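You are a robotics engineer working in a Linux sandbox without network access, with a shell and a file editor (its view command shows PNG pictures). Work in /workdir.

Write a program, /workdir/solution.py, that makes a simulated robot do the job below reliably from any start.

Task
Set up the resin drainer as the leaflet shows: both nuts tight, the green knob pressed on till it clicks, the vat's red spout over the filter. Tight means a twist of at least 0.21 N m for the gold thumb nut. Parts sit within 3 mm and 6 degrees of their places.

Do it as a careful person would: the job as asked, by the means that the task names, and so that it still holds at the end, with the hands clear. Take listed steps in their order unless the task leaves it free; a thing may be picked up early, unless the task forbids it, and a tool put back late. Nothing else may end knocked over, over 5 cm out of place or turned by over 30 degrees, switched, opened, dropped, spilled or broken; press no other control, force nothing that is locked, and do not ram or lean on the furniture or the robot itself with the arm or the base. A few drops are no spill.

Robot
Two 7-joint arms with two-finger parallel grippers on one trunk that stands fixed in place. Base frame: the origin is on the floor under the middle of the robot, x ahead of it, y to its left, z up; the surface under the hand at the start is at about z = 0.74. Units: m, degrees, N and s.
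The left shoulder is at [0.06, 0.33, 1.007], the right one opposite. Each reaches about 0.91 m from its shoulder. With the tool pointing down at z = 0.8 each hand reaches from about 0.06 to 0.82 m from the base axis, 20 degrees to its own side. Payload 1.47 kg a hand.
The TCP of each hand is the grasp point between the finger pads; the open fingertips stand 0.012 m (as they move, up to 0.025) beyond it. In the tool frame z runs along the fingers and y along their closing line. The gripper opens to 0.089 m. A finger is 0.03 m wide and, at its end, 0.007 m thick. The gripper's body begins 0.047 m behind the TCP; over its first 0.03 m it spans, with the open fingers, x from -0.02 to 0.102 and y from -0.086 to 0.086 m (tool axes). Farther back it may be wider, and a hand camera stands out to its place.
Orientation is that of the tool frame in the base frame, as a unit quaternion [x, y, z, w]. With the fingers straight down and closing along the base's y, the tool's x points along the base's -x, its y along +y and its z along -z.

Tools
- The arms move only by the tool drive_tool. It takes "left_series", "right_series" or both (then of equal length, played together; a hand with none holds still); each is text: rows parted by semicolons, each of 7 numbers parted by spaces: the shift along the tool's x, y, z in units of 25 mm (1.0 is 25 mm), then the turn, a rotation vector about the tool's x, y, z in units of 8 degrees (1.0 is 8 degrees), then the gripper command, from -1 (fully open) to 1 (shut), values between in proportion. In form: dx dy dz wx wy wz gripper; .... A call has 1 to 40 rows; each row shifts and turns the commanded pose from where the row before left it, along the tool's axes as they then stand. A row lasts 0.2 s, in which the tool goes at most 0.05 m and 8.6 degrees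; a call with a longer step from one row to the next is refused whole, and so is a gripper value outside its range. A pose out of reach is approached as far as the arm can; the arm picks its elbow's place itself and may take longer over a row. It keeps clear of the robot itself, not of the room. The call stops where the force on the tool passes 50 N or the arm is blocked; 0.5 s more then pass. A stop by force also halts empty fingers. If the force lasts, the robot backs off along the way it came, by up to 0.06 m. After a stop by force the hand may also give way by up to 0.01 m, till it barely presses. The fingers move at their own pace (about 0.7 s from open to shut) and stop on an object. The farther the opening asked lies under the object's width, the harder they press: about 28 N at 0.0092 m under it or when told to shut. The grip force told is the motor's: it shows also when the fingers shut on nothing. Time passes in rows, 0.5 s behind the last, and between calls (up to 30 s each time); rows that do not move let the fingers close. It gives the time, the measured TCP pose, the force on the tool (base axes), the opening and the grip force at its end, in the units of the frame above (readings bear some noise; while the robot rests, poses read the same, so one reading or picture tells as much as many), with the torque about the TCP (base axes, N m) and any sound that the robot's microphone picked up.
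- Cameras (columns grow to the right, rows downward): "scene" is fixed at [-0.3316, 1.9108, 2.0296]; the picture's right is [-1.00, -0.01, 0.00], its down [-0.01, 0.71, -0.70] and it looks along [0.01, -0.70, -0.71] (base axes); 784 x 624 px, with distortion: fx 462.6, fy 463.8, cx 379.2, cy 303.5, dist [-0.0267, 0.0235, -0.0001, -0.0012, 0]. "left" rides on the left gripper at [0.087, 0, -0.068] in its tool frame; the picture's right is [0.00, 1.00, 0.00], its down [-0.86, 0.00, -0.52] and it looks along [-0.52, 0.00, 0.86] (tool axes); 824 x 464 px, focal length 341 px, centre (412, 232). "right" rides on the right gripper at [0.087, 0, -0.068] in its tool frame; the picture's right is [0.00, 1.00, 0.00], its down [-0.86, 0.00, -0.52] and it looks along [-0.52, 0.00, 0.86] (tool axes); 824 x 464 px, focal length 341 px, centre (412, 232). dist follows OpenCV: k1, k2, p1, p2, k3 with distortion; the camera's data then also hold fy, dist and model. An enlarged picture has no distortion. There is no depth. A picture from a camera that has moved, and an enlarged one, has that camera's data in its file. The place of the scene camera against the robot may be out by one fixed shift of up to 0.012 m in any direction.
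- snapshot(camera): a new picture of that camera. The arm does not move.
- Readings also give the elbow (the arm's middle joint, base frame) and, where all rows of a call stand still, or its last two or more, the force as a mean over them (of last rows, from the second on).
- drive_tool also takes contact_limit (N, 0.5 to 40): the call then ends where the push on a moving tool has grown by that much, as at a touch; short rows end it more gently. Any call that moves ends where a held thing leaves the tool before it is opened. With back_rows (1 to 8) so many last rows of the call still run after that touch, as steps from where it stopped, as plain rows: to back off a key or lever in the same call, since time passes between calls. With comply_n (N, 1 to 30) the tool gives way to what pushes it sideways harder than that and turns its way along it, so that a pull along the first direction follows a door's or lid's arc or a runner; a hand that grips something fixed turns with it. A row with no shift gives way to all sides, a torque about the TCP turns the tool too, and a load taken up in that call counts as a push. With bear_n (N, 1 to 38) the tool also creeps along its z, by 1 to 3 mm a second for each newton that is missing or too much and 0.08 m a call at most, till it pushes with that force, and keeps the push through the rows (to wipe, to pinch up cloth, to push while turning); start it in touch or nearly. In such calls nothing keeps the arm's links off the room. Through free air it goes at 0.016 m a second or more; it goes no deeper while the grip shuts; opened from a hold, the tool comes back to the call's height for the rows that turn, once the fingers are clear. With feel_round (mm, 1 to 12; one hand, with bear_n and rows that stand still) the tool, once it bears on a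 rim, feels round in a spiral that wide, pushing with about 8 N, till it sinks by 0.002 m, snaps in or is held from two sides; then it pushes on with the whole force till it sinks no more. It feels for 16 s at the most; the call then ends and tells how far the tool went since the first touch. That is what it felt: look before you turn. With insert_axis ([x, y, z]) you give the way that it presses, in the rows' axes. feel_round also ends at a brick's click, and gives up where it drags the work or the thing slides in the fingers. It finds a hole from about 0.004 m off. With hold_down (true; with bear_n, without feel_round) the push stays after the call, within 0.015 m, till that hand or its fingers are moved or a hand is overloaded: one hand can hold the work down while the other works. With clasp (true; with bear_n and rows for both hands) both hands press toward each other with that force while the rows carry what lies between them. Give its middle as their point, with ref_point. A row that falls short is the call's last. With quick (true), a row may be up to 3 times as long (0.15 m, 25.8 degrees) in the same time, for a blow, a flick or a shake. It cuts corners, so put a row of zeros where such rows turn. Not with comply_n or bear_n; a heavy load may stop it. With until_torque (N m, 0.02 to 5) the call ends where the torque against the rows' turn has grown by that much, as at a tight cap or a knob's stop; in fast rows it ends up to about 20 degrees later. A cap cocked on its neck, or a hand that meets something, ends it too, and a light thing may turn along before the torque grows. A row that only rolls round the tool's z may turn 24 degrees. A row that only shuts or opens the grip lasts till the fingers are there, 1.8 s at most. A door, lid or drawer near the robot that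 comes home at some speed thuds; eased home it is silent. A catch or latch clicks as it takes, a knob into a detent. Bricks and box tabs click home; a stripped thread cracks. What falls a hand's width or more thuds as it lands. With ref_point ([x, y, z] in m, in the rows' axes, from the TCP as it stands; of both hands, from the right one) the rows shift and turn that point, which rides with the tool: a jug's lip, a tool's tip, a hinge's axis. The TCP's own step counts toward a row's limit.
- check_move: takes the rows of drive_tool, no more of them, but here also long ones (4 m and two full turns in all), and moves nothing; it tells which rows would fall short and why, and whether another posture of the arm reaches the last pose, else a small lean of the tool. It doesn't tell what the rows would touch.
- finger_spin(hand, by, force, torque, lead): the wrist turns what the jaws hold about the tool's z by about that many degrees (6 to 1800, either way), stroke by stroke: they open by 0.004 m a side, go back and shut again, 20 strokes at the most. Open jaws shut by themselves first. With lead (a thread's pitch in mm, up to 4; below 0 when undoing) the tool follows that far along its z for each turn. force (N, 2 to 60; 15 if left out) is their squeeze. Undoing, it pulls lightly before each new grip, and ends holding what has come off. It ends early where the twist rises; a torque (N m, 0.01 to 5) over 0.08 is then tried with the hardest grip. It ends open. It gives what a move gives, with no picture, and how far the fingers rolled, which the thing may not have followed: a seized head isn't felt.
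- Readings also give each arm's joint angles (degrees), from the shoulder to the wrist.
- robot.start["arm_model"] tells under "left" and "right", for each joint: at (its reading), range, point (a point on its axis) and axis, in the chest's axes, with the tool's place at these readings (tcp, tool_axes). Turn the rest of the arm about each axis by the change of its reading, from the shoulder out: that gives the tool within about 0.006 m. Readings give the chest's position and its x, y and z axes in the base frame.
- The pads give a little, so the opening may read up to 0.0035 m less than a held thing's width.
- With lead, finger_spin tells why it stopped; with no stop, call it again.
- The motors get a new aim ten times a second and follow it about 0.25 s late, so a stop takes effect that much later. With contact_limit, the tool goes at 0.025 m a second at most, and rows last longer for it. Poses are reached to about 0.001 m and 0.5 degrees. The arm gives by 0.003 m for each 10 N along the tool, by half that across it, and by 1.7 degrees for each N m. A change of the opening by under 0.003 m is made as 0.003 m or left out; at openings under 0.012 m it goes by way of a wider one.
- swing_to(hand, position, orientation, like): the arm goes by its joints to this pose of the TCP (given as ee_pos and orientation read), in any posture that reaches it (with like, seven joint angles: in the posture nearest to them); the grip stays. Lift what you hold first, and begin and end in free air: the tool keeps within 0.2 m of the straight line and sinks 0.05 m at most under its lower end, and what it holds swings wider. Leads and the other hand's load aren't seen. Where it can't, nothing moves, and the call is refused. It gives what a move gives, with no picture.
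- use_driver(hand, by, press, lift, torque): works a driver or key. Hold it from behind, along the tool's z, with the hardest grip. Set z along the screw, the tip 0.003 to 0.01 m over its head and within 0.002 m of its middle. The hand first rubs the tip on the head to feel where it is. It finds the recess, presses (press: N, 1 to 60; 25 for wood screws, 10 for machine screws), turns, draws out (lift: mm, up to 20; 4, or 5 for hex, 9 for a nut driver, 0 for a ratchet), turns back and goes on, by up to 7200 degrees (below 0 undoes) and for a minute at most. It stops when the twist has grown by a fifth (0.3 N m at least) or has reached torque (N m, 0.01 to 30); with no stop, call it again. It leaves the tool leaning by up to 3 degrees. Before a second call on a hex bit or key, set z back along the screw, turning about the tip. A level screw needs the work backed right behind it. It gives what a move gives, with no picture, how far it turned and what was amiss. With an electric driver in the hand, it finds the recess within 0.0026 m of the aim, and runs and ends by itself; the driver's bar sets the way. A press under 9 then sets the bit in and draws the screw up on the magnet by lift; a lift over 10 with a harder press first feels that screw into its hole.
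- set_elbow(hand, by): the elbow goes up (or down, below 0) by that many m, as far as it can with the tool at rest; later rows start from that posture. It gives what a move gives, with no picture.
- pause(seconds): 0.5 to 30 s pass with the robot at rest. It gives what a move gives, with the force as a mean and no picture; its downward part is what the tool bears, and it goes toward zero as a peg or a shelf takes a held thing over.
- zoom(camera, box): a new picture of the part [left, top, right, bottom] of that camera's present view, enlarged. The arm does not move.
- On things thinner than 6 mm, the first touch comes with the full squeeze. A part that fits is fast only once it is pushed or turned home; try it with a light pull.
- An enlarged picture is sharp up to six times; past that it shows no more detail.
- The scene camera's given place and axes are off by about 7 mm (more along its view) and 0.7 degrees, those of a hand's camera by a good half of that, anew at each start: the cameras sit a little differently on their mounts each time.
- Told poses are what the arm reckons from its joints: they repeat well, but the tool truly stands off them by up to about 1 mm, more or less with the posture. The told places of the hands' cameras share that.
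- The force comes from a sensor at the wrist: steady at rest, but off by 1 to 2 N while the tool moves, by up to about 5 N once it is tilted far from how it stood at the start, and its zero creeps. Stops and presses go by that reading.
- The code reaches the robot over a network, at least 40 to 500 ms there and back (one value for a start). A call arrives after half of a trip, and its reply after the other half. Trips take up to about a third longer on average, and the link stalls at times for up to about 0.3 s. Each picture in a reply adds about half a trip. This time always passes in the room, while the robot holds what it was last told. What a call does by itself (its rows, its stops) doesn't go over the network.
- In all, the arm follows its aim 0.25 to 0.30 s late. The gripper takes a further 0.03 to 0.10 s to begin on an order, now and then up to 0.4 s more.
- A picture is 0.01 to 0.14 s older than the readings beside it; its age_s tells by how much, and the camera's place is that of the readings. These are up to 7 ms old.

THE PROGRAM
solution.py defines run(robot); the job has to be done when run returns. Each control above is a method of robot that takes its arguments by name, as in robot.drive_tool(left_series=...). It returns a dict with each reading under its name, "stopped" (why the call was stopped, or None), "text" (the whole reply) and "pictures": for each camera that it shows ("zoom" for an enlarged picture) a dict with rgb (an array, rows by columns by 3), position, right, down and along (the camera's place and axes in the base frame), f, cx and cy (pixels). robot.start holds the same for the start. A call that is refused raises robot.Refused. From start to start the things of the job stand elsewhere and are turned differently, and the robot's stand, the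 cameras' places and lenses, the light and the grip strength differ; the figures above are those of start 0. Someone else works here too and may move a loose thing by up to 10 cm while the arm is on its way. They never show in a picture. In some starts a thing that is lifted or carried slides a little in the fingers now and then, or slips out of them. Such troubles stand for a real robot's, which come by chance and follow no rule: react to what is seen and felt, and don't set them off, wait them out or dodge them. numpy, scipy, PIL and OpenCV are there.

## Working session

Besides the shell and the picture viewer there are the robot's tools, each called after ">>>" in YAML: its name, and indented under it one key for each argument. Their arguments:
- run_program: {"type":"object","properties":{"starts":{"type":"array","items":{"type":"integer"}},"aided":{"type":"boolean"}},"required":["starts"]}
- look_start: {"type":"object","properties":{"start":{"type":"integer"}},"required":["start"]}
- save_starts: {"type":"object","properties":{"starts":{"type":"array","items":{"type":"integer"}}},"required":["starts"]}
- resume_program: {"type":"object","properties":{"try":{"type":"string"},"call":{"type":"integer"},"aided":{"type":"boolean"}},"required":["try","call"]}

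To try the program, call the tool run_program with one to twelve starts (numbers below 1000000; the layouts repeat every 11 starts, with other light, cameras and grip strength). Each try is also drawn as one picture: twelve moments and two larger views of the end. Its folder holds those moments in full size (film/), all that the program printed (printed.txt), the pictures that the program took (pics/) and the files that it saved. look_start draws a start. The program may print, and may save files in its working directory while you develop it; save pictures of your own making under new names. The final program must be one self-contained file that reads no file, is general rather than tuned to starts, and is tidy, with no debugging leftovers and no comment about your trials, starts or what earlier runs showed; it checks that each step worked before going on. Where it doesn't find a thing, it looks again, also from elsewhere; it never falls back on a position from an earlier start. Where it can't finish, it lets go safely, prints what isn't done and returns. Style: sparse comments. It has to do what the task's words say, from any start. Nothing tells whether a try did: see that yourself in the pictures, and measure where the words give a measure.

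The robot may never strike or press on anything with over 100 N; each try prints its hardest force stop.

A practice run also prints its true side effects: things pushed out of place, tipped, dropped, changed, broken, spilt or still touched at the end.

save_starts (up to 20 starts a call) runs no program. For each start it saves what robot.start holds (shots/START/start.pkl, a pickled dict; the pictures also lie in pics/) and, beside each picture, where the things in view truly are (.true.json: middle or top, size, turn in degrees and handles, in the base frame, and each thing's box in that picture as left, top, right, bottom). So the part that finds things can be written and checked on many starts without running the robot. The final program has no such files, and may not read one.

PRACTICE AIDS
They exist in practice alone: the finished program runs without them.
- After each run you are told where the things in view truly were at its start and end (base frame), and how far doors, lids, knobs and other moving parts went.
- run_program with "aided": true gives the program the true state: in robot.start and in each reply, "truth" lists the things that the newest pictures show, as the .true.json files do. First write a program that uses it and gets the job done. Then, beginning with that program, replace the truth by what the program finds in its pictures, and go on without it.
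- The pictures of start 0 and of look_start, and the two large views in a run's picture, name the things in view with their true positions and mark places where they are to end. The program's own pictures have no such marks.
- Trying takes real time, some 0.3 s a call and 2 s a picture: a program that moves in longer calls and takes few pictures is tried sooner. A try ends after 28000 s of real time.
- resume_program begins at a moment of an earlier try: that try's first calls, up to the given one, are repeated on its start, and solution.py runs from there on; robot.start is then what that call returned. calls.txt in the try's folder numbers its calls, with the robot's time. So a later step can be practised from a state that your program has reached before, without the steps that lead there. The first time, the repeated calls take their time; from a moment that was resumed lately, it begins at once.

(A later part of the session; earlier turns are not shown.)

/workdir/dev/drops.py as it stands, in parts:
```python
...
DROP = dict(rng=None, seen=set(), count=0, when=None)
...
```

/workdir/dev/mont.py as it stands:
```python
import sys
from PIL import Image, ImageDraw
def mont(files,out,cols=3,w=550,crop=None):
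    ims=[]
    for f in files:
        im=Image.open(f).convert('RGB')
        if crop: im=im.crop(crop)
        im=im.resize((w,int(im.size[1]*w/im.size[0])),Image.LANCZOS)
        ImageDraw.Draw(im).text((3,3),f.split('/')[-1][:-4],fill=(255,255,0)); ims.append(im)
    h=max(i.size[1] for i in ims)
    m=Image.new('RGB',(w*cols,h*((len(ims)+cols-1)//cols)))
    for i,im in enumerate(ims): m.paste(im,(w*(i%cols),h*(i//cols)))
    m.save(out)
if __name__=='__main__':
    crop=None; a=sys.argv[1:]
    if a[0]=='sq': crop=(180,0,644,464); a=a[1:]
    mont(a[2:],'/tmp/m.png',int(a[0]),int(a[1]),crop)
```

View /tmp/m.png

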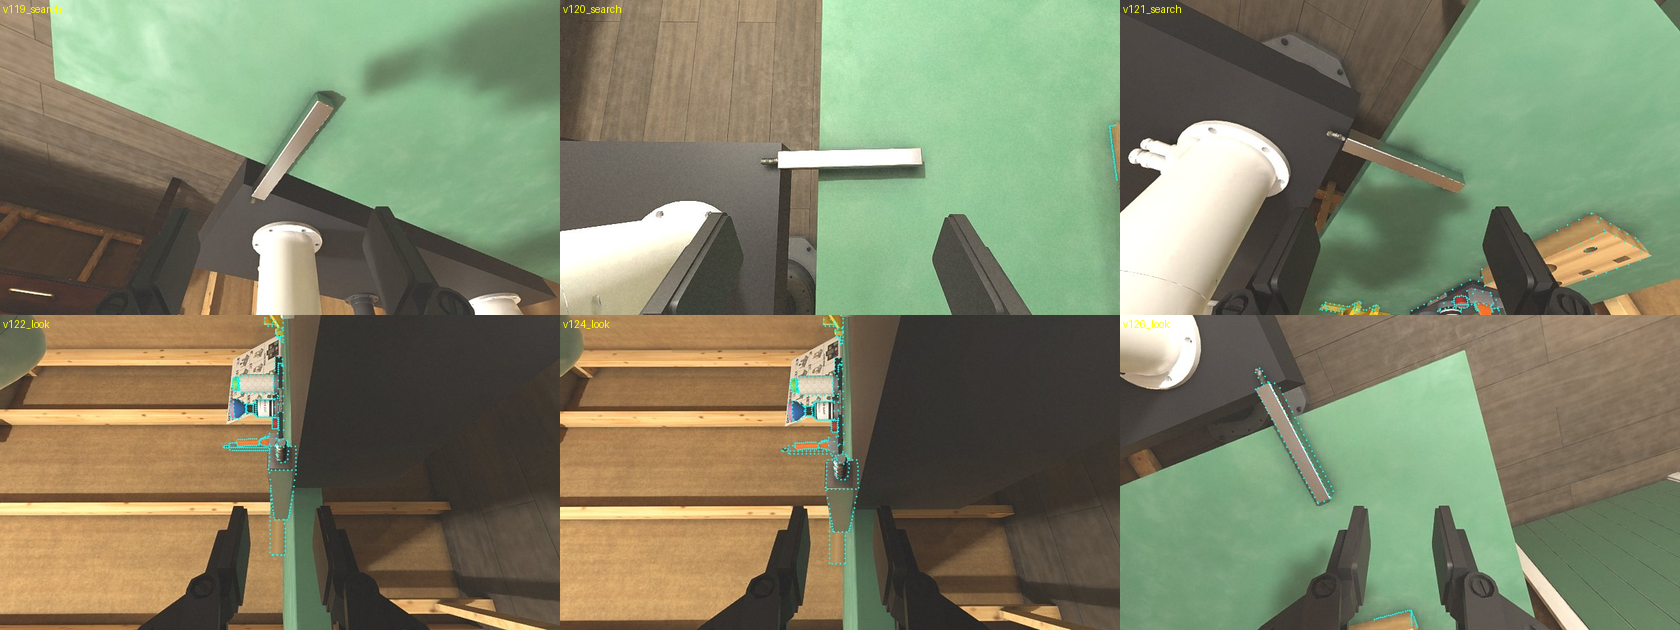

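```bash
cd /workdir; cat src/f_clear.py src/g_plan.py src/h_rig.py
```

```text
# ---------------------------------------------------------------- clearance

def gripper_balls(opening):
    """Balls (x, y, z, radius) round the gripper in the tool frame, with the margin each needs."""
    w, tip = opening * 500, fingertip(opening) * 1000
    knee = np.array([np.interp(w, (0, 13.5, 29, 44.5), v) for v in ((41, 54, 66, 76), (-48, -52, -62, -73))])
    balls = [(x, y, z, 29) for x in (-4, 12) for y in (-28, 0, 28) for z in (-72,)]
    balls += [(0, y, z, 44) for y in (-16, 16) for z in (-100, -130)]
    balls += [(-42, 0, -103, 27), (50, 0, -112, 22), (70, 0, -100, 20), (90, 0, -86, 29)]
    for s in (1, -1):
        balls += [(x, s * (w + 3.5), tip - 3.5, 5) for x in (-11.5, -4, 4, 11.5)]
        balls += [(x, s * (w + 6.5), tip - z, 8.5) for x in (-9, 0, 9) for z in (15, 26, 37)]
        for t in (0, 1 / 3, 2 / 3, 1):
            y, z = (1 - t) * np.array([w + 8, tip - 50]) + t * knee
            balls.append((0, s * y, z, 15))
        balls.append((0, s * (knee[0] + 35) / 2, knee[1] / 2 - 45, 18))
    return np.array(balls) / 1000


ARM_BALLS = [np.array(balls) / 1000 for balls in (
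    [(0, 0, 110, 80), (10, 0, 200, 75), (52, 0, 293, 95)],
    [(-55, 0, 50, 80), (-77, 0, 130, 65), (-77, 0, 200, 65), (-77, 0, 270, 75), (-77, 0, 342, 80)],
    [(-45, 0, 0, 65), (-76, 0, -25, 55), (-76, 0, 30, 55), (-76, 0, 80, 50)])]


def carried(poses, balls):
    """The balls, put at each of the poses."""
    centres = apply(poses, balls[:, :3])
    return np.concatenate([centres, np.broadcast_to(balls[:, 3:], centres.shape[:-1] + (1,))], -1)


def arm_balls(links):
    return np.concatenate([carried(link, balls) for link, balls in zip(links, ARM_BALLS)], -2)


def ball_gaps(a, b):
    """Least gap between two sets of balls, for each leading index."""
    d = np.linalg.norm(a[..., :, None, :3] - b[..., None, :, :3], axis=-1)
    return (d - a[..., :, None, 3] - b[..., None, :, 3]).min((-1, -2))


class Obstacle:
    FAR = 0.04

    def __init__(self, solids, pose=np.eye(4)):
        self.solids = [(inverse(pose @ at), size) for at, size in solids]
        signs = np.array(np.meshgrid(*[(-1, 1)] * 3)).reshape(3, -1).T
        corners = np.concatenate([apply(pose @ at, signs * size[:3]) for at, size in solids])
        self.low, self.high = corners.min(0) - self.FAR, corners.max(0) + self.FAR

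    def gaps(self, balls):
        """Least gap to each set of balls (sets by balls by 4), up to FAR."""
        near = np.ones(balls.shape[:2], bool)
        for k in range(3):
            near &= (balls[..., k] + balls[..., 3] > self.low[k]) & (balls[..., k] - balls[..., 3] < self.high[k])
        out = np.full(near.shape, self.FAR)
        near_balls = balls[near]
        least = np.full(len(near_balls), self.FAR)
        for into, size in self.solids if len(near_balls) else ():
            x, y, z = (np.abs(apply(into, near_balls[:, :3])) - size[:3] + [size[3], size[3], 0]).T
            side = np.hypot(np.maximum(x, 0), np.maximum(y, 0)) + np.minimum(np.maximum(x, y), 0) - size[3]
            d = np.hypot(np.maximum(side, 0), np.maximum(z, 0)) + np.minimum(np.maximum(side, z), 0)
            least = np.minimum(least, d - near_balls[:, 3])
        out[near] = least
        return out.min(1)


def trunk(chains):
    """The robot's own stand."""
    solids = [drum(90, 0, 1420, (-50, 0)), box(300, 200, 1350, 1650, (0, 0)), box(260, 860, 560, 760, (30, 0))]
    return Obstacle(solids + [drum(80, 700, 1080, chain.shoulder[:2] * 1000) for chain in chains])
# ---------------------------------------------------------------- planning

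HOME = np.array([15.0, -25.0, 0.0, 120.0, 0.0, 80.0, 0.0])


class Stroke:
    """A straight move to or from a working pose, with the jaws' opening and what they hold or lie round."""

    def __init__(self, world=(0, 0, 0), back=0.0, opening=WIDEST, load=None, around=None, cost=0.0):
        self.world, self.back, self.opening = np.array(world, float), back, opening
        self.load, self.around, self.cost = load, around, cost

    def poses(self, working, share):
        return shift(*self.world * share) @ working @ shift(0, 0, -self.back * share)

    def shares(self, step):
        return np.linspace(0, 1, int((np.linalg.norm(self.world) + self.back) / step) + 2)


class Way:
    """How one hand comes to a working pose and leaves it."""

    def __init__(self, hand, index, pose, come, go, joints, cost, blockers):
        self.hand, self.index, self.pose, self.come, self.go = hand, index, pose, come, go
        self.joints, self.cost, self.blockers = joints, cost, blockers
        self.grip = None


class Planner:
    """Plans for one hand among the things as they stand now."""

    def __init__(self, rig, hand, room, poses, mate=None):
        self.hand, self.chain, self.now = hand, rig.chain[hand], rig.joints(hand)
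        self.things = {name: Obstacle(part(name).solids, pose) for name, pose in poses.items()}
        self.things["room"] = Obstacle(room)
        self.trunk = trunk(rig.chain.values())
        self.mate = rig.balls(other(hand), mate, 3)

    def gaps(self, balls, skip=()):
        return {name: thing.gaps(balls) for name, thing in self.things.items() if name not in skip}

    def touching(self, name, pose, within):
        return [known for known, gap in self.gaps(skin_balls(name, pose)[None], [name]).items() if gap[0] < within]

    def own_gap(self, arm, hand):
        """Gap of an arm and its hand to the rest of the robot."""
        both = np.concatenate([arm[:, 1:], hand], 1)
        return np.minimum.reduce([self.trunk.gaps(both), ball_gaps(both, self.mate) - 0.02,
                                  ball_gaps(hand, arm[:, :5])])

    def hand_gaps(self, poses, stroke, work, touched):
        """Gaps of the gripper and its load along a stroke; the fingers may reach round the work."""
        along = np.stack([stroke.poses(poses, share) for share in stroke.shares(0.012)], 1)
        balls = gripper_balls(stroke.opening)
        gaps = self.gaps(carried(along, balls).reshape(len(poses), -1, 4), [work])
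        if stroke.load is not None:
            swept = carried(along[:, ::2], stroke.load).reshape(len(poses), -1, 4)
            for name, gap in self.gaps(swept, ["room", work, *touched]).items():
                gaps[name] = np.minimum(gaps[name], gap)
        elif stroke.around:
            slim = balls * [1, 1, 1, 0.5] + [0, 0, 0, 0.0035]
            local = carried(stroke.around.pose @ inverse(poses)[:, None] @ along, slim)
            gaps[work] = Obstacle(part(work).solids).gaps(local.reshape(len(poses), -1, 4))
        return gaps

    def posture_cost(self, q, travel):
        elbow = self.chain.links(q)[1][:, 2, 3] - self.chain.shoulder[2]
        return (np.maximum(0, 30 - self.chain.room(q)) / 25 + np.maximum(0, 55 - q[:, 3]) / 30
                + np.maximum(0, 0.1 - elbow) * 4 + np.abs(q - HOME)[:, :6].sum(1) / 700
                + travel * np.abs(q - self.now).max(1) / 250)

    def way(self, poses, come, go, work=None, touched=(), movable=(), travel=1.0, costs=0.0):
        """The best way to one of the poses, or None. Things in movable may stand in it, at a price."""
        def price(gaps):
            total = np.zeros(len(next(iter(gaps.values()))))
            for name, gap in gaps.items():
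                total += np.where(gap < 0, 4.0 if name in movable else np.inf, 0)
            near = [gap for name, gap in gaps.items() if name not in ("room", work, *touched)]
            return total + np.clip(1 - np.min(near, axis=0, initial=1) / 0.015, 0, 1)

        index = np.flatnonzero(np.linalg.norm(poses[:, :3, 3] - self.chain.shoulder, axis=1) < 0.91)
        if not len(index):
            return None
        inward, outward = (self.hand_gaps(poses[index], stroke, work, touched) for stroke in (come, go))
        gaps = {name: np.minimum(inward.get(name, 1), outward.get(name, 1)) for name in {*inward, *outward}}
        cost = price(gaps) + (np.zeros(len(poses)) + costs)[index]
        free = np.flatnonzero(np.isfinite(cost))
        if not len(free):
            return None
        k, q = self.chain.solve(poses[index[free]], step=7.0, margin=10.0)
        k = free[k]
        cost = cost[k] + self.posture_cost(q, travel)
        order = np.argsort(cost)
        for batch in np.split(order, [40, 200, 800, 2400])[:4]:
            if not len(batch):
                break
            working, total = poses[index[k[batch]]], cost[batch]
            arms, ends, sound = [], [], np.ones(len(batch), bool)
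            for stroke in (come, go):
                at = q[batch]
                for share in stroke.shares(0.03):
                    at, left = self.chain.follow(at, stroke.poses(working, share), 3 if share else 0)
                    links = self.chain.links(at)
                    arms.append(arm_balls(links))
                    sound &= (left < 5e-4) & (self.chain.room(at) > 8) & (at[:, 3] > 29)
                    sound &= self.own_gap(arms[-1], carried(links[3], gripper_balls(stroke.opening)[:14])) > 0.005
                ends.append(at)
            arm_gaps = {name: gap - 0.004 for name, gap in self.gaps(np.concatenate(arms, 1)).items()}
            total = np.where(sound, total + price(arm_gaps), np.inf)
            best = total.argmin()
            if np.isfinite(total[best]):
                j = k[batch[best]]
                blockers = {name for name in movable if name in gaps and min(gaps[name][j], arm_gaps[name][best]) < 0}
                return Way(self.hand, index[j], working[best], come, go, ends[0][best],
                           total[best] + come.cost + go.cost, blockers)
        return None

    def sweep(self, centre, grip, work):
        """The way to where the hand can turn a gripped thing farthest clockwise about the upright, and that angle."""
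        step, stroke = 7.5, Stroke(back=0.05, opening=grip.loose, around=grip)
        poses = centre @ rot_z(-np.arange(0, 360, step)) @ grip.pose
        free = np.min(list(self.hand_gaps(poses, stroke, work, ()).values()), axis=0) > -0.0005
        k, q = self.chain.solve(poses, step=7.0, margin=13.0)
        k, q = k[free[k]], q[free[k]]
        alive, at, sweeps = np.arange(len(k)), q.copy(), np.zeros(len(k))
        for count in range(45):
            index, left = (k[alive] + count) % len(poses), 0.0
            if grip.tilt:
                at, left = self.chain.follow(at, poses[index], 2)
            else:
                at[:, 6] += step * self.chain.sign[6] * (count > 0)
            sound = free[index] & (left < 5e-4) & (self.chain.room(at) > 12) & (at[:, 3] > 36)
            if count % 3 == 0 and sound.any():
                links = self.chain.links(at)
                sound &= self.own_gap(arm_balls(links), carried(links[3], gripper_balls(grip.loose)[:14])) > 0.005
                sound &= np.min(list(self.gaps(arm_balls(links)).values()), axis=0) > 0.004
            alive, at = alive[sound], at[sound]
            sweeps[alive] = count * step
            if not len(alive):
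                break
        if not len(k) or sweeps.max() < 40:
            return None, 0
        cost = self.posture_cost(q, 0.5)
        for j in np.argsort(cost + 300 / np.maximum(sweeps, 1))[:20]:
            at, left = q[j:j + 1], 0.0
            for share in stroke.shares(0.02):
                at, left = self.chain.follow(at, stroke.poses(poses[k[j:j + 1]], share), 3)
            if left[0] < 5e-4 and self.chain.room(at[0]) > 8 and sweeps[j] >= 40:
                return Way(self.hand, k[j], poses[k[j]], stroke, stroke, at[0], cost[j], set()), sweeps[j]
        return None, 0

    def clearance(self, q, opening, load):
        """Least gap of the whole arm at each posture, with room for the load to slide down."""
        links = self.chain.links(q)
        arm, hand = arm_balls(links), carried(links[3], gripper_balls(opening))
        if load is not None:
            hand = np.concatenate([hand, carried(links[3], load[::2]), carried(mm(z=-25) @ links[3], load[1::2])], 1)
        own = self.own_gap(arm, np.concatenate([hand[:, :14], hand[:, 14::6]], 1))
        return np.minimum(np.min(list(self.gaps(np.concatenate([arm, hand], 1)).values()), axis=0), own + 0.02)

    def route(self, goal, opening, load):
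        """Postures that lead to goal along free straight lines in joint space, or None."""
        ends = np.array([self.now, goal])
        end_tools, end_gaps = self.chain.tool(ends), self.clearance(ends, opening, load)

        def free(a, b, ample=0.028):
            q = a + (b - a) * np.linspace(0, 1, int(np.linalg.norm(b - a) / 1.2) + 2)[:, None]
            for some in (q[::8], q):
                tools = self.chain.tool(some)[:, :3, 3]
                away = np.linalg.norm(tools[:, None] - end_tools[:, :3, 3], axis=2)
                needed = np.minimum(ample, (np.minimum(end_gaps, 0.012) - 0.002 + 5.4 * ample * away).min(1))
                if (self.clearance(some, opening, load) < needed).any():
                    return False
            return True

        rng, nodes, known = np.random.default_rng(0), ends, {}
        for level in range(7):
            if level:
                more = self.detours(ends, end_tools, level, rng)
                nodes = np.concatenate([nodes, more[self.clearance(more, opening, load) > 0.028]])
            length = np.abs(nodes[:, None] - nodes).max(2) + 0.3 * np.linalg.norm(nodes[:, None] - nodes, axis=2) + 45
            for _ in range(40):
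                for (i, j), good in known.items():
                    length[i, j] = length[j, i] = length[i, j] if good else np.inf
                before = dijkstra(length, indices=1, return_predecessors=True)[1]
                if before[0] < 0:
                    break
                path = [0]
                while path[-1] != 1:
                    path.append(before[path[-1]])
                for leg in zip(path, path[1:]):
                    if leg not in known:
                        known[leg] = free(*nodes[list(leg)])
                    if not known[leg]:
                        break
                else:
                    return nodes[path[1:]]
        for ample in (0.028, 0.014):
            path = self.wander(ends, functools.partial(free, ample=ample), rng)
            if path:
                return path
        return None

    def wander(self, ends, free, rng):
        """A route out of a narrow place: a tree of free moves grows from each end till the two meet."""
        trees = [[[end]] for end in ends]

        def grow(tree, aim):
            branch = min(tree, key=lambda path: np.abs(path[-1] - aim).sum())
            for step in np.linspace(branch[-1], aim, int(np.linalg.norm(aim - branch[-1]) / 12) + 2)[1:]:
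                if self.chain.room(step) < 6 or step[3] < 29 or not free(branch[-1], step):
                    break
                branch = branch + [step]
                tree.append(branch)
            return branch

        for count in range(700):
            side = int(len(trees[0]) > len(trees[1])) if count % 4 else count // 4 % 2
            mine = grow(trees[side], trees[side][rng.integers(len(trees[side]))][-1] + rng.normal(0, 20, 7))
            theirs = grow(trees[1 - side], mine[-1]) if len(mine) > 1 else None
            if theirs and np.allclose(mine[-1], theirs[-1]):
                path, short = (mine + theirs[-2::-1])[::1 - 2 * side], []
                while len(path) > 1:
                    path = path[next(k for k in range(len(path) - 1, 0, -1) if k == 1 or free(path[0], path[k])):]
                    short.append(path[0])
                return short

    def detours(self, ends, tools, level, rng):
        """Postures to go by: the ends raised and drawn in, then more and more scattered ones."""
        share = rng.random((12 * level, 1))
        q = np.concatenate([np.repeat(ends, 8, axis=0), ends[0] * (1 - share) + ends[1] * share])
        q[16:] += rng.normal(0, 8 * (level - 1), q[16:].shape)
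        start = self.chain.tool(q)
        inward = unit((self.chain.shoulder - start[:, :3, 3]) * [1, 1, 0])
        step = inward * rng.uniform(0, 0.07 * level, (len(q), 1)) + Z * rng.uniform(0.03, 0.2, (len(q), 1))
        step[16:, 2] = np.maximum(0, BENCH + rng.uniform(0.25, 0.5, len(q) - 16) - start[16:, 2, 3])
        for share in np.linspace(0.25, 1, 4):
            q = self.chain.follow(q, shift(*step.T * share) @ start, 2)[0]
        return q[(self.chain.room(q) > 10) & (q[:, 3] > 35)]
# ---------------------------------------------------------------- the robot

class Rig:
    """The robot's calls, in terms of poses."""

    def __init__(self, robot):
        self.robot, self.state = robot, dict(robot.start)
        chest = frame(self.state["chest position"], np.array(self.state["chest axes"]).T)
        self.chain = {hand: Chain(self.state["arm_model"][hand], chest) for hand in HANDS}
        self.lens = {hand: Lens() for hand in HANDS}
        self.asked = {hand: self.opening(hand) for hand in HANDS}
        self.heard, self.last = "", {}

    def call(self, name, **arguments):
        try:
            reply = getattr(self.robot, name)(**arguments)
        except self.robot.Refused as refusal:
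            raise Trouble(f"{name} was refused: {refusal}") from None
        self.state.update(reply)
        self.heard += str(reply.get("heard") or "")
        return reply

    def tool(self, hand):
        return frame(self.state[hand + "_ee_pos"], Rotation.from_quat(self.state[hand + "_orientation"]).as_matrix())

    def joints(self, hand):
        return np.array(self.state[hand + "_joint angles"], float)

    def opening(self, hand):
        return float(self.state[hand + "_opening"])

    def force(self, hand):
        return np.array(self.state[hand + "_ft_force"], float)

    def twist_about(self, hand, centre):
        """The torque on the tool about the upright through a point."""
        return self.state[hand + "_moment"][2] + np.cross(self.tool(hand)[:3, 3] - centre, self.force(hand))[2]

    def clicked(self):
        return "snap" in self.heard or "click" in self.heard

    def balls(self, hand, joints=None, every=1):
        links = self.chain[hand].links(self.joints(hand) if joints is None else joints)
        return np.concatenate([arm_balls(links), carried(links[3], gripper_balls(WIDEST)[::every])])

    def view(self, hand, picture):
        return View(picture, self.lens[hand], self.tool(hand), self.opening(hand), self.balls(other(hand)))

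    def snapshot(self, hand):
        self.last[hand] = self.view(hand, self.call("snapshot", camera=hand)["pictures"][hand])
        return self.last[hand]

    def zoom(self, hand, point, half):
        """An enlarged picture of what lies within half (m) of a point, in the view that the hand has now."""
        last = self.last[hand]
        uv, depth = last.project(apply(last.tool @ inverse(self.tool(hand)), point[None])[0])
        size = np.clip(half * last.f / depth, last.size[1] / 11, last.size[1] / 2) * last.size / last.size[1]
        centre = np.clip(uv, size, last.size - size)
        box = [int(v) for v in (*centre - size, *centre + size)]
        return self.view(hand, self.call("zoom", camera=hand, box=box)["pictures"]["zoom"])

    def rows(self, hand, steps, **options):
        """Play (shift, turn) steps, given along the tool's axes."""
        grip = np.clip(1 - 2 * self.asked[hand] / WIDEST, -1, 1)
        text = ";".join(" ".join(f"{v:.4f}" for v in (*step[:3] / 0.025, *np.degrees(step[3:]) / 8, grip))
                        for step in np.asarray(steps, float))
        return self.call("drive_tool", **{hand + "_series": text}, **options)

    def drive(self, hand, *goals, speed=0.1, rest=0, **options):
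        """Straight lines through the goals."""
        here, steps = self.tool(hand), []
        for goal in goals:
            turn = turn_between(here, goal)
            count = int(max(apart(here, goal) / (0.2 * speed), np.degrees(np.linalg.norm(turn)) / 5)) + 1
            for k in range(count):
                along = blend(here, goal, k / count)[:3, :3].T @ (goal[:3, 3] - here[:3, 3])
                steps.append(np.concatenate([along, turn]) / count)
            here = goal
        steps += [np.zeros(6)] * rest
        for first in range(0, len(steps), 40):
            reply = self.rows(hand, steps[first:first + 40], **options)
            if reply["stopped"]:
                break
        return reply

    def circle(self, hand, centre, degrees, rise, step=None, **options):
        """Turn the tool about the upright through centre. Tells how far it went, and whether it was stopped."""
        start = self.tool(hand)
        upright = lean(start) > 177 and np.linalg.norm(start[:2, 3] - centre[:2]) < 0.003
        count = int(abs(degrees) / (step or (7 if not upright else 13 if options else 22))) + 1
        batch = 10 if options and not upright else 40
        if upright:
            row = np.array([0, 0, -rise, 0, 0, -np.radians(degrees)]) / count
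        else:
            move = inverse(start) @ shift(*centre + Z * rise / count) @ rot_z(degrees / count) @ shift(*-centre) @ start
            row = np.concatenate([move[:3, 3], turn_between(np.eye(4), move)])
        for first in range(0, count, batch):
            stopped = self.rows(hand, [row] * min(batch, count - first), **options)["stopped"]
            if stopped:
                break
        went = heading(self.tool(hand) @ inverse(start))
        return degrees / 2 + wrap(went - degrees / 2), bool(stopped)

    def jaws(self, hand, opening):
        self.asked[hand] = min(opening, WIDEST)
        return self.rows(hand, np.zeros((1, 6)))

    def swing(self, hand, goal, splits=2):
        """To a posture, in legs short enough for the arm to keep to the line in joint space."""
        chain, start = self.chain[hand], self.joints(hand)
        path = chain.tool(start + (goal - start) * np.linspace(0, 1, 21)[:, None])[:, :3, 3]
        line = path[0] + (path[-1] - path[0]) * np.linspace(0, 1, 21)[:, None]
        wide = np.linalg.norm(path - line, axis=1).max() > 0.14 or path[:, 2].min() < min(path[[0, -1], 2]) - 0.03
        if not wide:
            pose = chain.tool(goal)
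            try:
                reply = self.call("swing_to", hand=hand, position=pose[:3, 3].tolist(), like=goal.tolist(),
                                  orientation=Rotation.from_matrix(pose[:3, :3]).as_quat().tolist())
            except Trouble:
                if not splits:
                    raise
            else:
                if reply["stopped"]:
                    raise Trouble(f"the {hand} arm stopped: {reply['stopped']}")
                return
        for posture in ((start + goal) / 2, goal):
            self.swing(hand, posture, splits - (not wide))
```

```bash
cd /workdir; python3 dev/lg.py 034_67 880 1400 | cut -c1-160; ls runs/034_start67 | grep search | tr '\n' ' '
```

```text
 885.3 refit v175 base True [0.49] 298 tint 1.00 0.00 16 d[ 0.4 -0.6 0. ] 0.0deg T[ 0.5 0. -0.2] yaw 0.3
 885.3 < find nut2 1.17 [ 0.65 -0.68 0.75] on None [0 1.17 0.72 0.72 0] T[ 0. -0.6 0.2] [3s]
 895.3 < find nut2 1.14 [ 0.65 -0.68 0.75] on None [0 1.14 0.64 1.14 1.15] T[-0.1 -0.9 0.2] [2s]
 895.3 > fetch nut2 r g3(30) 1.8+0.4=2.2 to [ 0.69 -0.2 ]
 913.7 #596 swing r p [ 694.6 -199.8 1013.2] F [0.4 0.0 0.5] w 12.4 0.1 [18 40 8 58 -35 89 -78] STOP stopped (right hand): the held thing left the tool; the com
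 916.9 PRINT the nut has slipped out of the fingers; trying again
 916.9 > search ==== nut2
 926.2 < find nut2 1.04 [ 0.69 -0.15 0.92] on None ASKEW [0.43 0.01 0 1.13 1.12] T[ 0.4 -132.5 -14.9] tilt 41.0/0 [3s]
 939.0 < find nut2 0.00 [3s]
 972.6 < find nut2 0.45 [ 0.7 -0.2 0.93] on cradle [0.45 0 0 0.35 0.33] T[ 3.8 -182.2 -2.4] tilt 1.0/0 [9s]
 993.7 < find nut2 0.00 [3s]
 993.7 PRINT the nut is nowhere to be seen; trying again
 993.7 > search ==== nut2
1003.8 < find nut2 0.48 [ 0.87 -0.22 0.93] on None ASKEW [0.45 0 0 0.76 0.56] T[ 176.4 -204.4 -2.1] tilt 50.5/0 [2s]
1011.2 < find nut2 0.00 [2s]
1042.3 < find nut2 0.44 [ 0.69 -0.2 0.93] on cradle [0.44 0 0 0.31 0.26] T[ -2.6 -182.1 1.9] tilt 1.1/0 [9s]
1062.5 < find nut2 0.00 [3s]
1062.5 PRINT the nut is nowhere to be seen; trying again
1062.5 > search ==== nut2
1072.7 < find nut2 0.70 [ 0.87 -0.23 0.92] on None ASKEW [0.45 0 0 0.82 0.78] T[ 180.5 -214. -7.2] tilt 50.6/0 [3s]
1081.4 < find nut2 0.00 [2s]
1116.5 < find nut2 0.45 [1.01 0.07 0.75] on None ASKEW [0.44 0 0 0.56 0.53] T[ 317.7 90.4 -176.8] tilt 111.7/0 [8s]
1116.5 < find nut2 0.00 [6s]
1116.5 PRINT the nut is nowhere to be seen; trying again
1116.5 > search ==== nut2
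1141.6 < find nut2 0.53 [ 0.87 -0.25 0.91] on None ASKEW [0.46 0 0 0.82 0.61] T[ 175.5 -230.6 -20.9] tilt 70.8/0 [3s]
1148.6 < find nut2 0.00 [2s]
1181.5 < find nut2 0.44 [ 0.69 -0.2 0.94] on cradle [0.44 0 0 0.29 0.24] T[ 0.7 -181.2 5.1] tilt 2.0/0 [7s]
1198.9 < find nut2 0.69 [ 0.69 -0.2 0.91] on None ASKEW [0.42 0 0 0.95 0.77] T[ -0. -181.5 -18.1] tilt 126.4/0 [3s]
1198.9 PRINT the nut can't be taken as it lies; trying again
1198.9 > search ==== nut2
1217.8 < find nut2 0.46 [ 0.69 -0.2 0.91] on None ASKEW [0.46 0 0 0.89 0.54] T[ 2.7 -178.8 -17.9] tilt 132.0/0 [3s]
1228.5 < find nut2 0.00 [3s]
1259.6 < find nut2 0.58 [ 0.69 -0.2 0.92] on None ASKEW [0.43 0 0 0.98 0.66] T[ 1.4 -177.9 -16.2] tilt 133.0/0 [9s]
1279.2 < find nut2 0.00 [2s]
1279.2 PRINT the nut is nowhere to be seen; trying again
1279.2 > search ==== nut2
1289.2 < find nut2 0.54 [ 0.69 -0.2 0.91] on None ASKEW [0.47 0.02 0 0.89 0.62] T[ 3.3 -180.9 -18.1] tilt 121.6/0 [2s]
1299.6 < find nut2 0.65 [ 0.69 -0.2 0.91] on None ASKEW [0.48 0.02 0 1.09 0.73] T[ -0.4 -181.1 -18.4] tilt 127.5/0 [2s]
1299.6 PRINT the nut can't be taken as it lies; trying again
1299.6 > search ==== nut2
1317.0 < find nut2 0.57 [ 0.69 -0.2 0.92] on None ASKEW [0.46 0.01 0 1.2 0.65] T[ 0.9 -176.8 -15.9] tilt 134.9/0
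1327.1 < find nut2 0.66 [ 0.69 -0.2 0.91] on None ASKEW [0.44 0.05 0.02 0.81 0.74] T[ -0.3 -177.6 -16.9] tilt 138.6/0 [3s]
1327.1 PRINT the nut can't be taken as it lies; trying again
1327.1 > search ==== nut2
1346.8 < find nut2 0.93 [ 0.7 -0.2 0.91] on None ASKEW [0.47 0 0 1.08 1.01] T[ 3.6 -179. -18.6] tilt 35.8/0 [2s]
1356.9 < find nut2 0.00 [3s]
1372.9 PRINT wander right 2 4
v010_search.jpg v011_search.jpg v012_search.jpg v013_search.jpg v014_search.jpg v015_search.jpg v129_search.jpg v130_search.jpg v131_search.jpg v132_search.jpg v133_search.jpg v134_search.jpg v175_search.jpg v176_search.jpg v177_search.jpg v178_search.jpg v179_search.jpg v180_search.jpg v185_search.jpg v186_search.jpg v187_search.jpg v188_search.jpg v189_search.jpg v190_search.jpg v191_search.jpg v192_search.jpg v193_search.jpg v194_search.jpg v195_search.jpg v196_search.jpg v197_search.jpg v198_search.jpg v199_search.jpg v200_search.jpg v201_search.jpg v202_search.jpg v203_search.jpg v204_search.jpg v205_search.jpg v206_search.jpg v207_search.jpg v208_search.jpg v209_search.jpg v210_search.jpg v211_search.jpg v212_search.jpg v213_search.jpg v214_search.jpg v215_search.jpg v216_search.jpg v217_search.jpg v218_search.jpg v219_search.jpg v220_search.jpg v221_search.jpg v222_search.jpg v223_search.jpg v224_search.jpg v225_search.jpg v226_search.jpg v227_search.jpg v228_search.jpg v229_search.jpg v230_search.jpg v231_search.jpg v232_search.jpg v233_search.jpg v234_search.jpg v235_search.jpg v236_search.jpg v237_search.jpg v238_search.jpg v239_search.jpg v240_search.jpg v241_search.jpg v242_search.jpg v243_search.jpg v244_search.jpg v245_search.jpg v246_search.jpg v247_search.jpg v248_search.jpg v249_search.jpg v250_search.jpg v251_search.jpg v252_search.jpg v253_search.jpg v254_search.jpg v255_search.jpg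 v256_search.jpg v257_search.jpg v258_search.jpg v259_search.jpg v260_search.jpg v261_search.jpg v262_search.jpg v263_search.jpg v264_search.jpg v265_search.jpg v266_search.jpg v267_search.jpg v268_search.jpg v269_search.jpg v270_search.jpg v271_search.jpg v272_search.jpg v273_search.jpg v274_search.jpg v275_search.jpg v276_search.jpg v277_search.jpg v278_search.jpg v279_search.jpg v280_search.jpg v281_search.jpg v282_search.jpg v283_search.jpg v284_search.jpg v285_search.jpg v286_search.jpg v287_search.jpg v288_search.jpg v289_search.jpg v290_search.jpg v291_search.jpg v292_search.jpg v293_search.jpg v294_search.jpg v295_search.jpg v296_search.jpg v297_search.jpg v298_search.jpg v299_search.jpg v300_search.jpg v301_search.jpg v302_search.jpg v303_search.jpg v304_search.jpg v305_search.jpg v306_search.jpg v307_search.jpg v308_search.jpg v309_search.jpg v310_search.jpg v311_search.jpg v312_search.jpg v313_search.jpg v314_search.jpg v315_search.jpg v316_search.jpg v317_search.jpg v318_search.jpg v319_search.jpg v320_search.jpg v321_search.jpg 
```

```bash
cd /workdir; r=runs/034_start67; python3 dev/mont.py 3 560 $r/v18[5-9]_search.jpg $r/v19[0-6]_search.jpg; python3 dev/lg.py 034_67 895 927 -a | cut -c1-150
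```

```text
 895.3 #583 swing r p [ 681.7 -625.3 874.8] F [0.0 -0.1 0.1] w 88.4 0.0 [-20 53 -4 53 -7 75 -81]
 895.3 < find nut2 1.14 [ 0.65 -0.68 0.75] on None [0 1.14 0.64 1.14 1.15] T[-0.1 -0.9 0.2] [2s]
 895.3 > install ==== nut2
 895.3 > fetch nut2 r g3(30) 1.8+0.4=2.2 to [ 0.69 -0.2 ]
 899.0 #585 drive r 1 p [ 682.1 -625.2 875. ] F [-0.2 0.1 0.2] w 43.2 0.0 q
 900.7 #586 swing r p [ 651.8 -638.2 835. ] F [0.0 0.5 -0.1] w 43.2 0.0 [-15 41 -7 87 -33 47 -88]
 900.7 refit v181 nut2 True [0.99] 92 tint 0.74 0.05 65 d[-0.2 -1. 0. ] 0.0deg T[-0.3 -1.9 0.2]
 903.4 #588 drive r 9 {6} p [ 652.3 -661.4 797.9] F [0.0 0.5 0.2] w 43.2 0.1 q
 903.4 refit v182 nut2 True [1.0] 114 tint 0.75 0.02 65 d[ 0.3 -0.6 0. ] 0.0deg T[-0. -2.5 0.2]
 906.3 #590 drive r 6 {6} p [ 651.7 -676. 773.6] F [0.2 0.1 0.3] w 43.2 0.0 q
 906.3 refit v183 nut2 True [0.99] 136 tint 0.78 0.02 65 d[-0.3 -0.8 0. ] 0.0deg T[-0.3 -3.3 0.2]
 908.3 #592 drive r 1 p [ 651.2 -674.6 773.6] F [0.1 0.0 0.4] w 28.1 27.0 q
 910.3 #593 drive r 7 p [ 651.7 -675. 823.7] F [-0.1 0.3 -0.2] w 28.1 28.4 q
 910.3 held v184 nut2 [49 57] d[ 0.5 -0.3 -0.1] 0.6deg T[-0.5 -4.2 -0.9] tilt 0.7/0
 910.3 > insert ==
 912.3 #595 swing r p [ 681.2 -364.1 1057.7] F [-0.2 0.2 -0.4] w 28.1 27.5 [4 27 6 71 -33 83 -87]
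 913.7 #596 swing r p [ 694.6 -199.8 1013.2] F [0.4 0.0 0.5] w 12.4 0.1 [18 40 8 58 -35 89 -78] STOP stopped (right hand): the held thing left the too
 913.7 > abandon ==
 915.0 #597 drive r 1 p [ 694.7 -199.8 1013.1] F [0.2 0.2 0.3] w 43.2 0.2 q
 916.9 #598 drive r 3 {8} p [ 694.2 -199.9 1044. ] F [0.1 0.2 0.5] w 43.2 0.1 q
 916.9 PRINT the nut has slipped out of the fingers; trying again
 916.9 > search ==== nut2
 919.9 #599 swing r p [ 725.8 -221.8 1004.8] F [-0.2 0.0 0.2] w 43.2 0.0 [19 38 -11 59 -1 76 28]
 920.9 #600 swing r p [ 735.4 -227.3 971.5] F [-0.6 -0.6 0.7] w 43.2 0.0 [18 39 -13 64 2 70 38]
 922.1 #601 drive r 1 p [ 735.1 -226.8 970.8] F [-0.2 -0.1 0.3] w 88.7 0.1 q
 925.1 #603 swing r p [ 672.8 -244. 970.3] F [0.0 0.1 -0.1] w 88.7 0.1 [17 38 -10 63 -2 86 129]
 926.2 #605 swing r p [ 672.9 -244. 970.8] F [-0.2 0.1 0.3] w 88.7 0.1 [17 38 -10 63 -2 86 129]
 926.2 refit v185 base True [0.67] 511 tint 0.98 0.00 66 d[-0.5 0.2 0. ] 0.0deg T[-0. 0.2 -0.2] yaw 0.3
 926.2 < find nut2 1.04 [ 0.69 -0.15 0.92] on None ASKEW [0.43 0.01 0 1.13 1.12] T[ 0.4 -132.5 -14.9] tilt 41.0/0 [3s]
```

View /tmp/m.png

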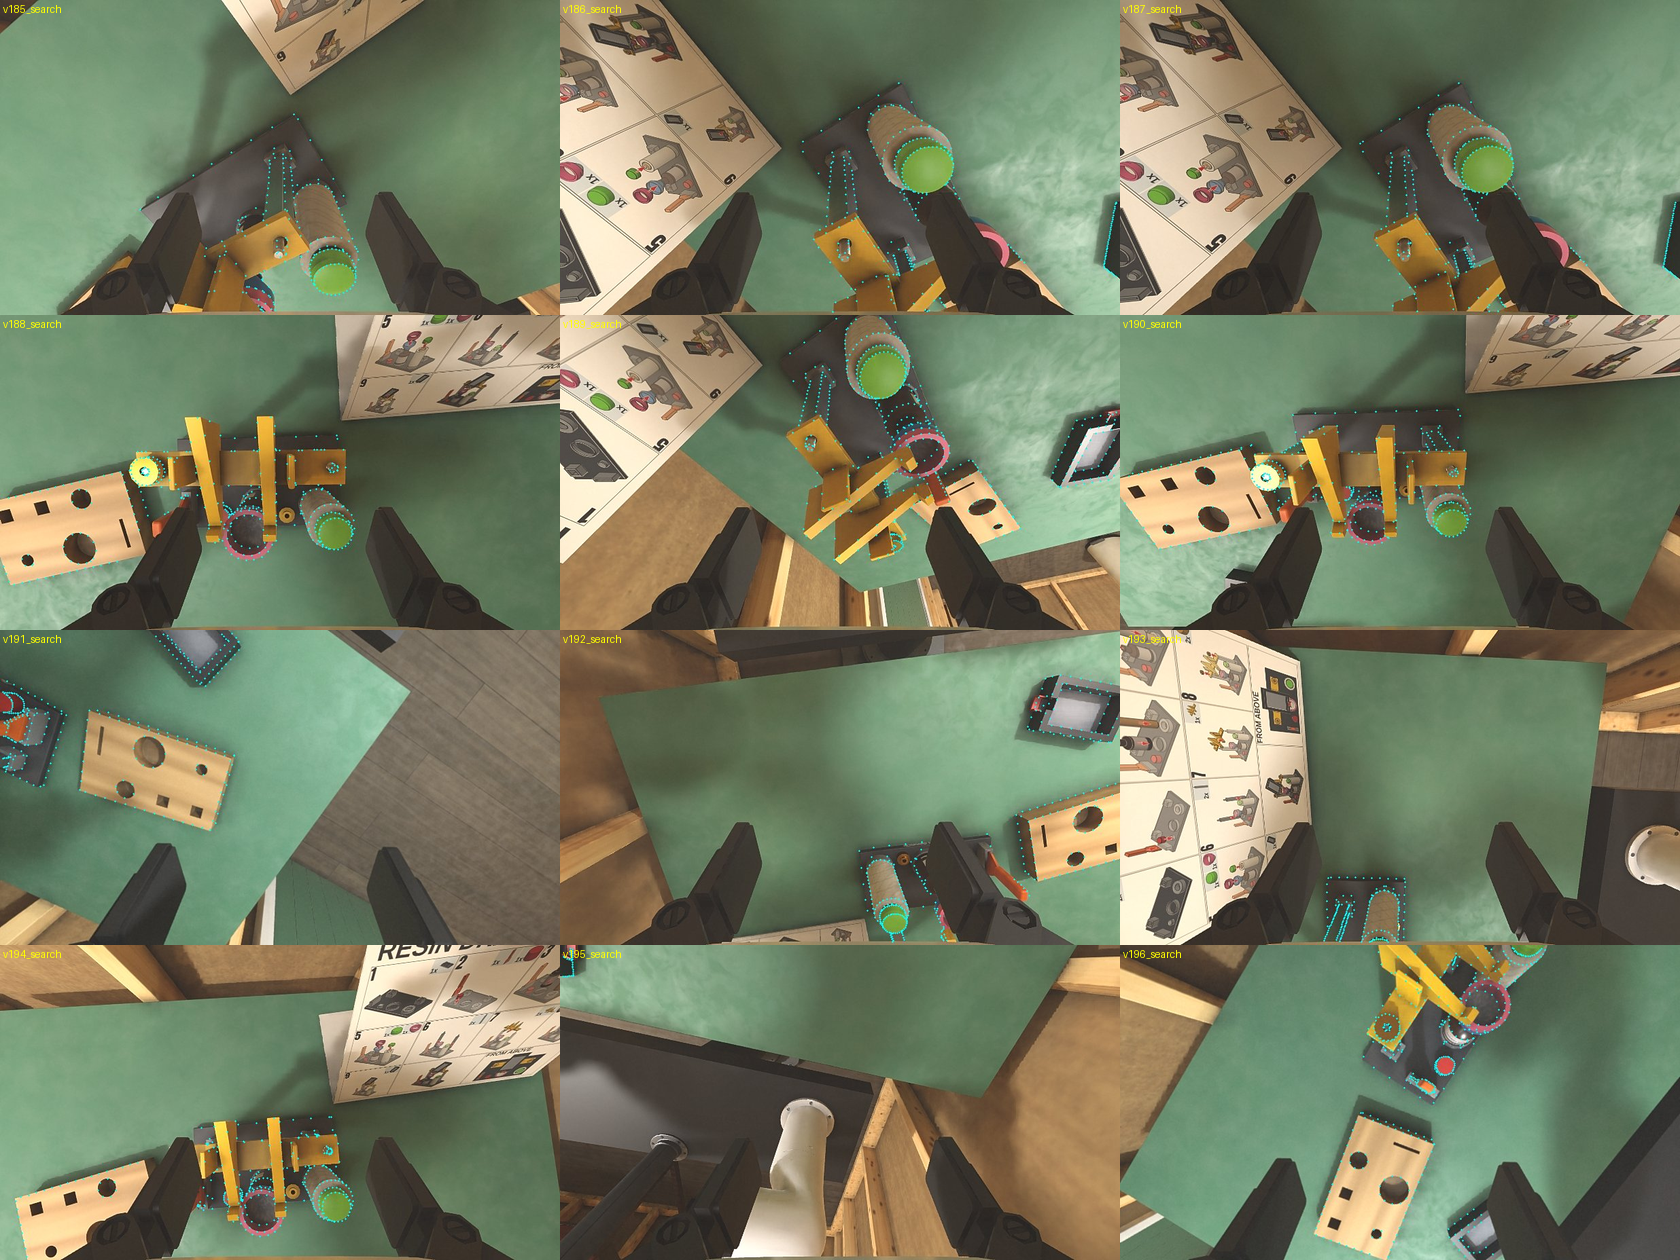

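```bash
cd /workdir; for f in runs/*/printed.txt; do if grep -q "slipped" $f; then d=$(dirname $f); n=$(grep -c "slipped" $f); forced=$(grep -c "DROP" $d/solution.py); echo "$(basename $d) forced=$forced: $(grep slipped $f | sed 's/.*the \([a-z]*\) has slipped.*/\1/' | tr '\n' ' ') | $(grep -E 'Not done|is set up' $f | tail -1 | cut -c1-80)"; fi; done; ls runs | wc -l; cat dev/drops.py
```

```text
024_start15 forced=0: post  | 1656 Not done: cradle, nut1, nut2, vat
024_start18 forced=0: filter post  | 563 Not done: post2, cradle, nut1, nut2, vat
024_start19 forced=0: nut  | 852 The drainer is set up.
024_start20 forced=0: vat  | 719 The drainer is set up.
025_start23 forced=0: nut  | 1155 The drainer is set up.
025_start26 forced=0: knob  | 816 Not done: knob, post1, post2, cradle, nut1, nut2, vat
025_start27 forced=0: cap  | 325 Not done: cap, scraper, bottle, spindle, funnel, roll, filter, knob, post1, 
025_start30 forced=0: nut  | 784 Not done: nut2, vat
026_start27 forced=13: post scraper bottle bottle  | 702 Not done: post2, cradle, nut1, nut2, vat
026_start33 forced=13: scraper spindle knob  | 1460 The drainer is set up.
026_start34 forced=13: cap scraper post  | 942 Not done: filter, knob, post1, post2, cradle, nut1, nut2, vat
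026_start35 forced=13: cap bottle  | 775 Not done: bottle, spindle, funnel, roll, filter, knob, post1, post2, cradle,
026_start36 forced=13: scraper spindle filter knob nut  | 2018 The drainer is set up.
026_start37 forced=13: cap bottle spindle filter post  | 944 The drainer is set up.
027_start38 forced=13: post cap funnel post  | 1358 The drainer is set up.
027_start39 forced=13: roll cradle nut  | 1323 The drainer is set up.
027_start40 forced=13: scraper funnel knob post nut  | 1313 The drainer is set up.
027_start41 forced=13: scraper  | 792 Not done: scraper, bottle, spindle, funnel, roll, filter, knob, post1, post2
027_start42 forced=13: roll knob nut  | 973 The drainer is set up.
027_start43 forced=13: knob post  | 744 Not done: post2, cradle, nut1, nut2, vat
028_start41 forced=15: scraper spindle roll knob cradle nut vat  | 1530 The drainer is set up.
028_start43 forced=15: knob post nut  | 3094 Not done: filter, knob, nut2, vat
028_start44 forced=15: post bottle spindle  | 1092 Not done: spindle, funnel, roll, filter, knob, post1, post2, cradle, nut1, 
028_start45 forced=15: roll post post  | 3590 Not done: cradle, nut1, nut2, vat
028_start46 forced=15: scraper scraper bottle knob  | 1804 The drainer is set up.
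028_start47 forced=15: post nut  | 3011 Not done: nut2, vat
029_start48 forced=0: funnel  | 1017 The drainer is set up.
031_start59 forced=15: cap scraper spindle funnel  | 3283 Not done: cradle, nut1, nut2, vat
031_start60 forced=15: post cap scraper bottle  | 1614 The drainer is set up.
031_start61 forced=15: roll post vat  | 1302 The drainer is set up.
031_start62 forced=15: scraper spindle roll  | 1706 Not done: knob, post1, post2, cradle, nut1, nut2, vat
031_start63 forced=15: cap post filter  | 1262 Not done: cradle, nut1, nut2, vat
031_start64 forced=15: scraper  | 328 Not done: scraper, bottle, spindle, funnel, roll, filter, knob, post1, post2
034_start65 forced=0: nut vat  | 1030 The drainer is set up.
034_start67 forced=0: cradle nut  | 1583 Not done: nut2, vat
034_start69 forced=0: cradle cradle  | 1015 The drainer is set up.
034_start71 forced=0: post post  | 671 Not done: post2, cradle, nut1, nut2, vat
111
# practice only: open the jaws on purpose to rehearse the recovery
DROP = dict(rng=None, seen=set(), count=0, when=None)
def drop_now(job):
    h, rig = job.held, job.rig; asked = rig.asked[h.hand]; DROP['when'] = None
    log('PRINT DROP', h.name, (job.here()[:3, 3] * 1000).round())
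    rig.jaws(h.hand, h.grip.wide + 0.01); rig.jaws(h.hand, asked)
_pick0 = Worker.pick
def pick0(self, name, way):
    if DROP['rng'] is None: DROP['rng'] = np.random.default_rng(int(self.rig.robot.start['pictures']['left']['rgb'].sum()))
    _pick0(self, name, way); rng = DROP['rng']
    if name not in DROP['seen'] and DROP['count'] < MAXDROPS and rng.random() < PDROP.get(kind(name), PDROP['']):
        DROP['count'] += 1; DROP['when'] = rng.choice(['lift', 'swing', 'hover'], p=[0.2, 0.55, 0.25])
    DROP['seen'].add(name)
    if DROP['when'] == 'lift': drop_now(self); self.feel()
Worker.pick = pick0
_swing0 = Rig.swing
def swing0(self, hand, goal, splits=2):
    job = D['job']
    if DROP['when'] == 'swing' and job.held and job.held.hand == hand and DROP['rng'].random() < 0.7:
        DROP['when'] = None; s = DROP['rng'].uniform(0.2, 1); _swing0(self, hand, self.joints(hand) * (1 - s) + goal * s); drop_now(job); return
    _swing0(self, hand, goal, splits)
Rig.swing = swing0
_hover0 = Worker.hover
def hover0(self, *a):
    way = _hover0(self, *a)
    if DROP['when']: drop_now(self); self.feel()
    return way
Worker.hover = hover0
MAXDROPS, PDROP = 4, {'': 0.35, 'cradle': 0.2, 'vat': 0.2}
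_search0 = Job.search
def search0(self, name):
    _search0(self, name)
    if PSHOVE and name not in self.world.placed and not self.world.on.get(name) and ('shove', name) not in DROP['seen'] and np.random.default_rng(D['n']).random() < PSHOVE:
        DROP['seen'].add(('shove', name)); log('PRINT SHOVE', name, middle(name, self.world.poses[name]) * 1000); way = self.tactics.shove(name); way and self.shove(name, way); log('PRINT to', middle(name, self.world.poses[name]) * 1000); self.world.drop(name, self.world.poses[name])
Job.search = search0
PSHOVE = 0.0
```

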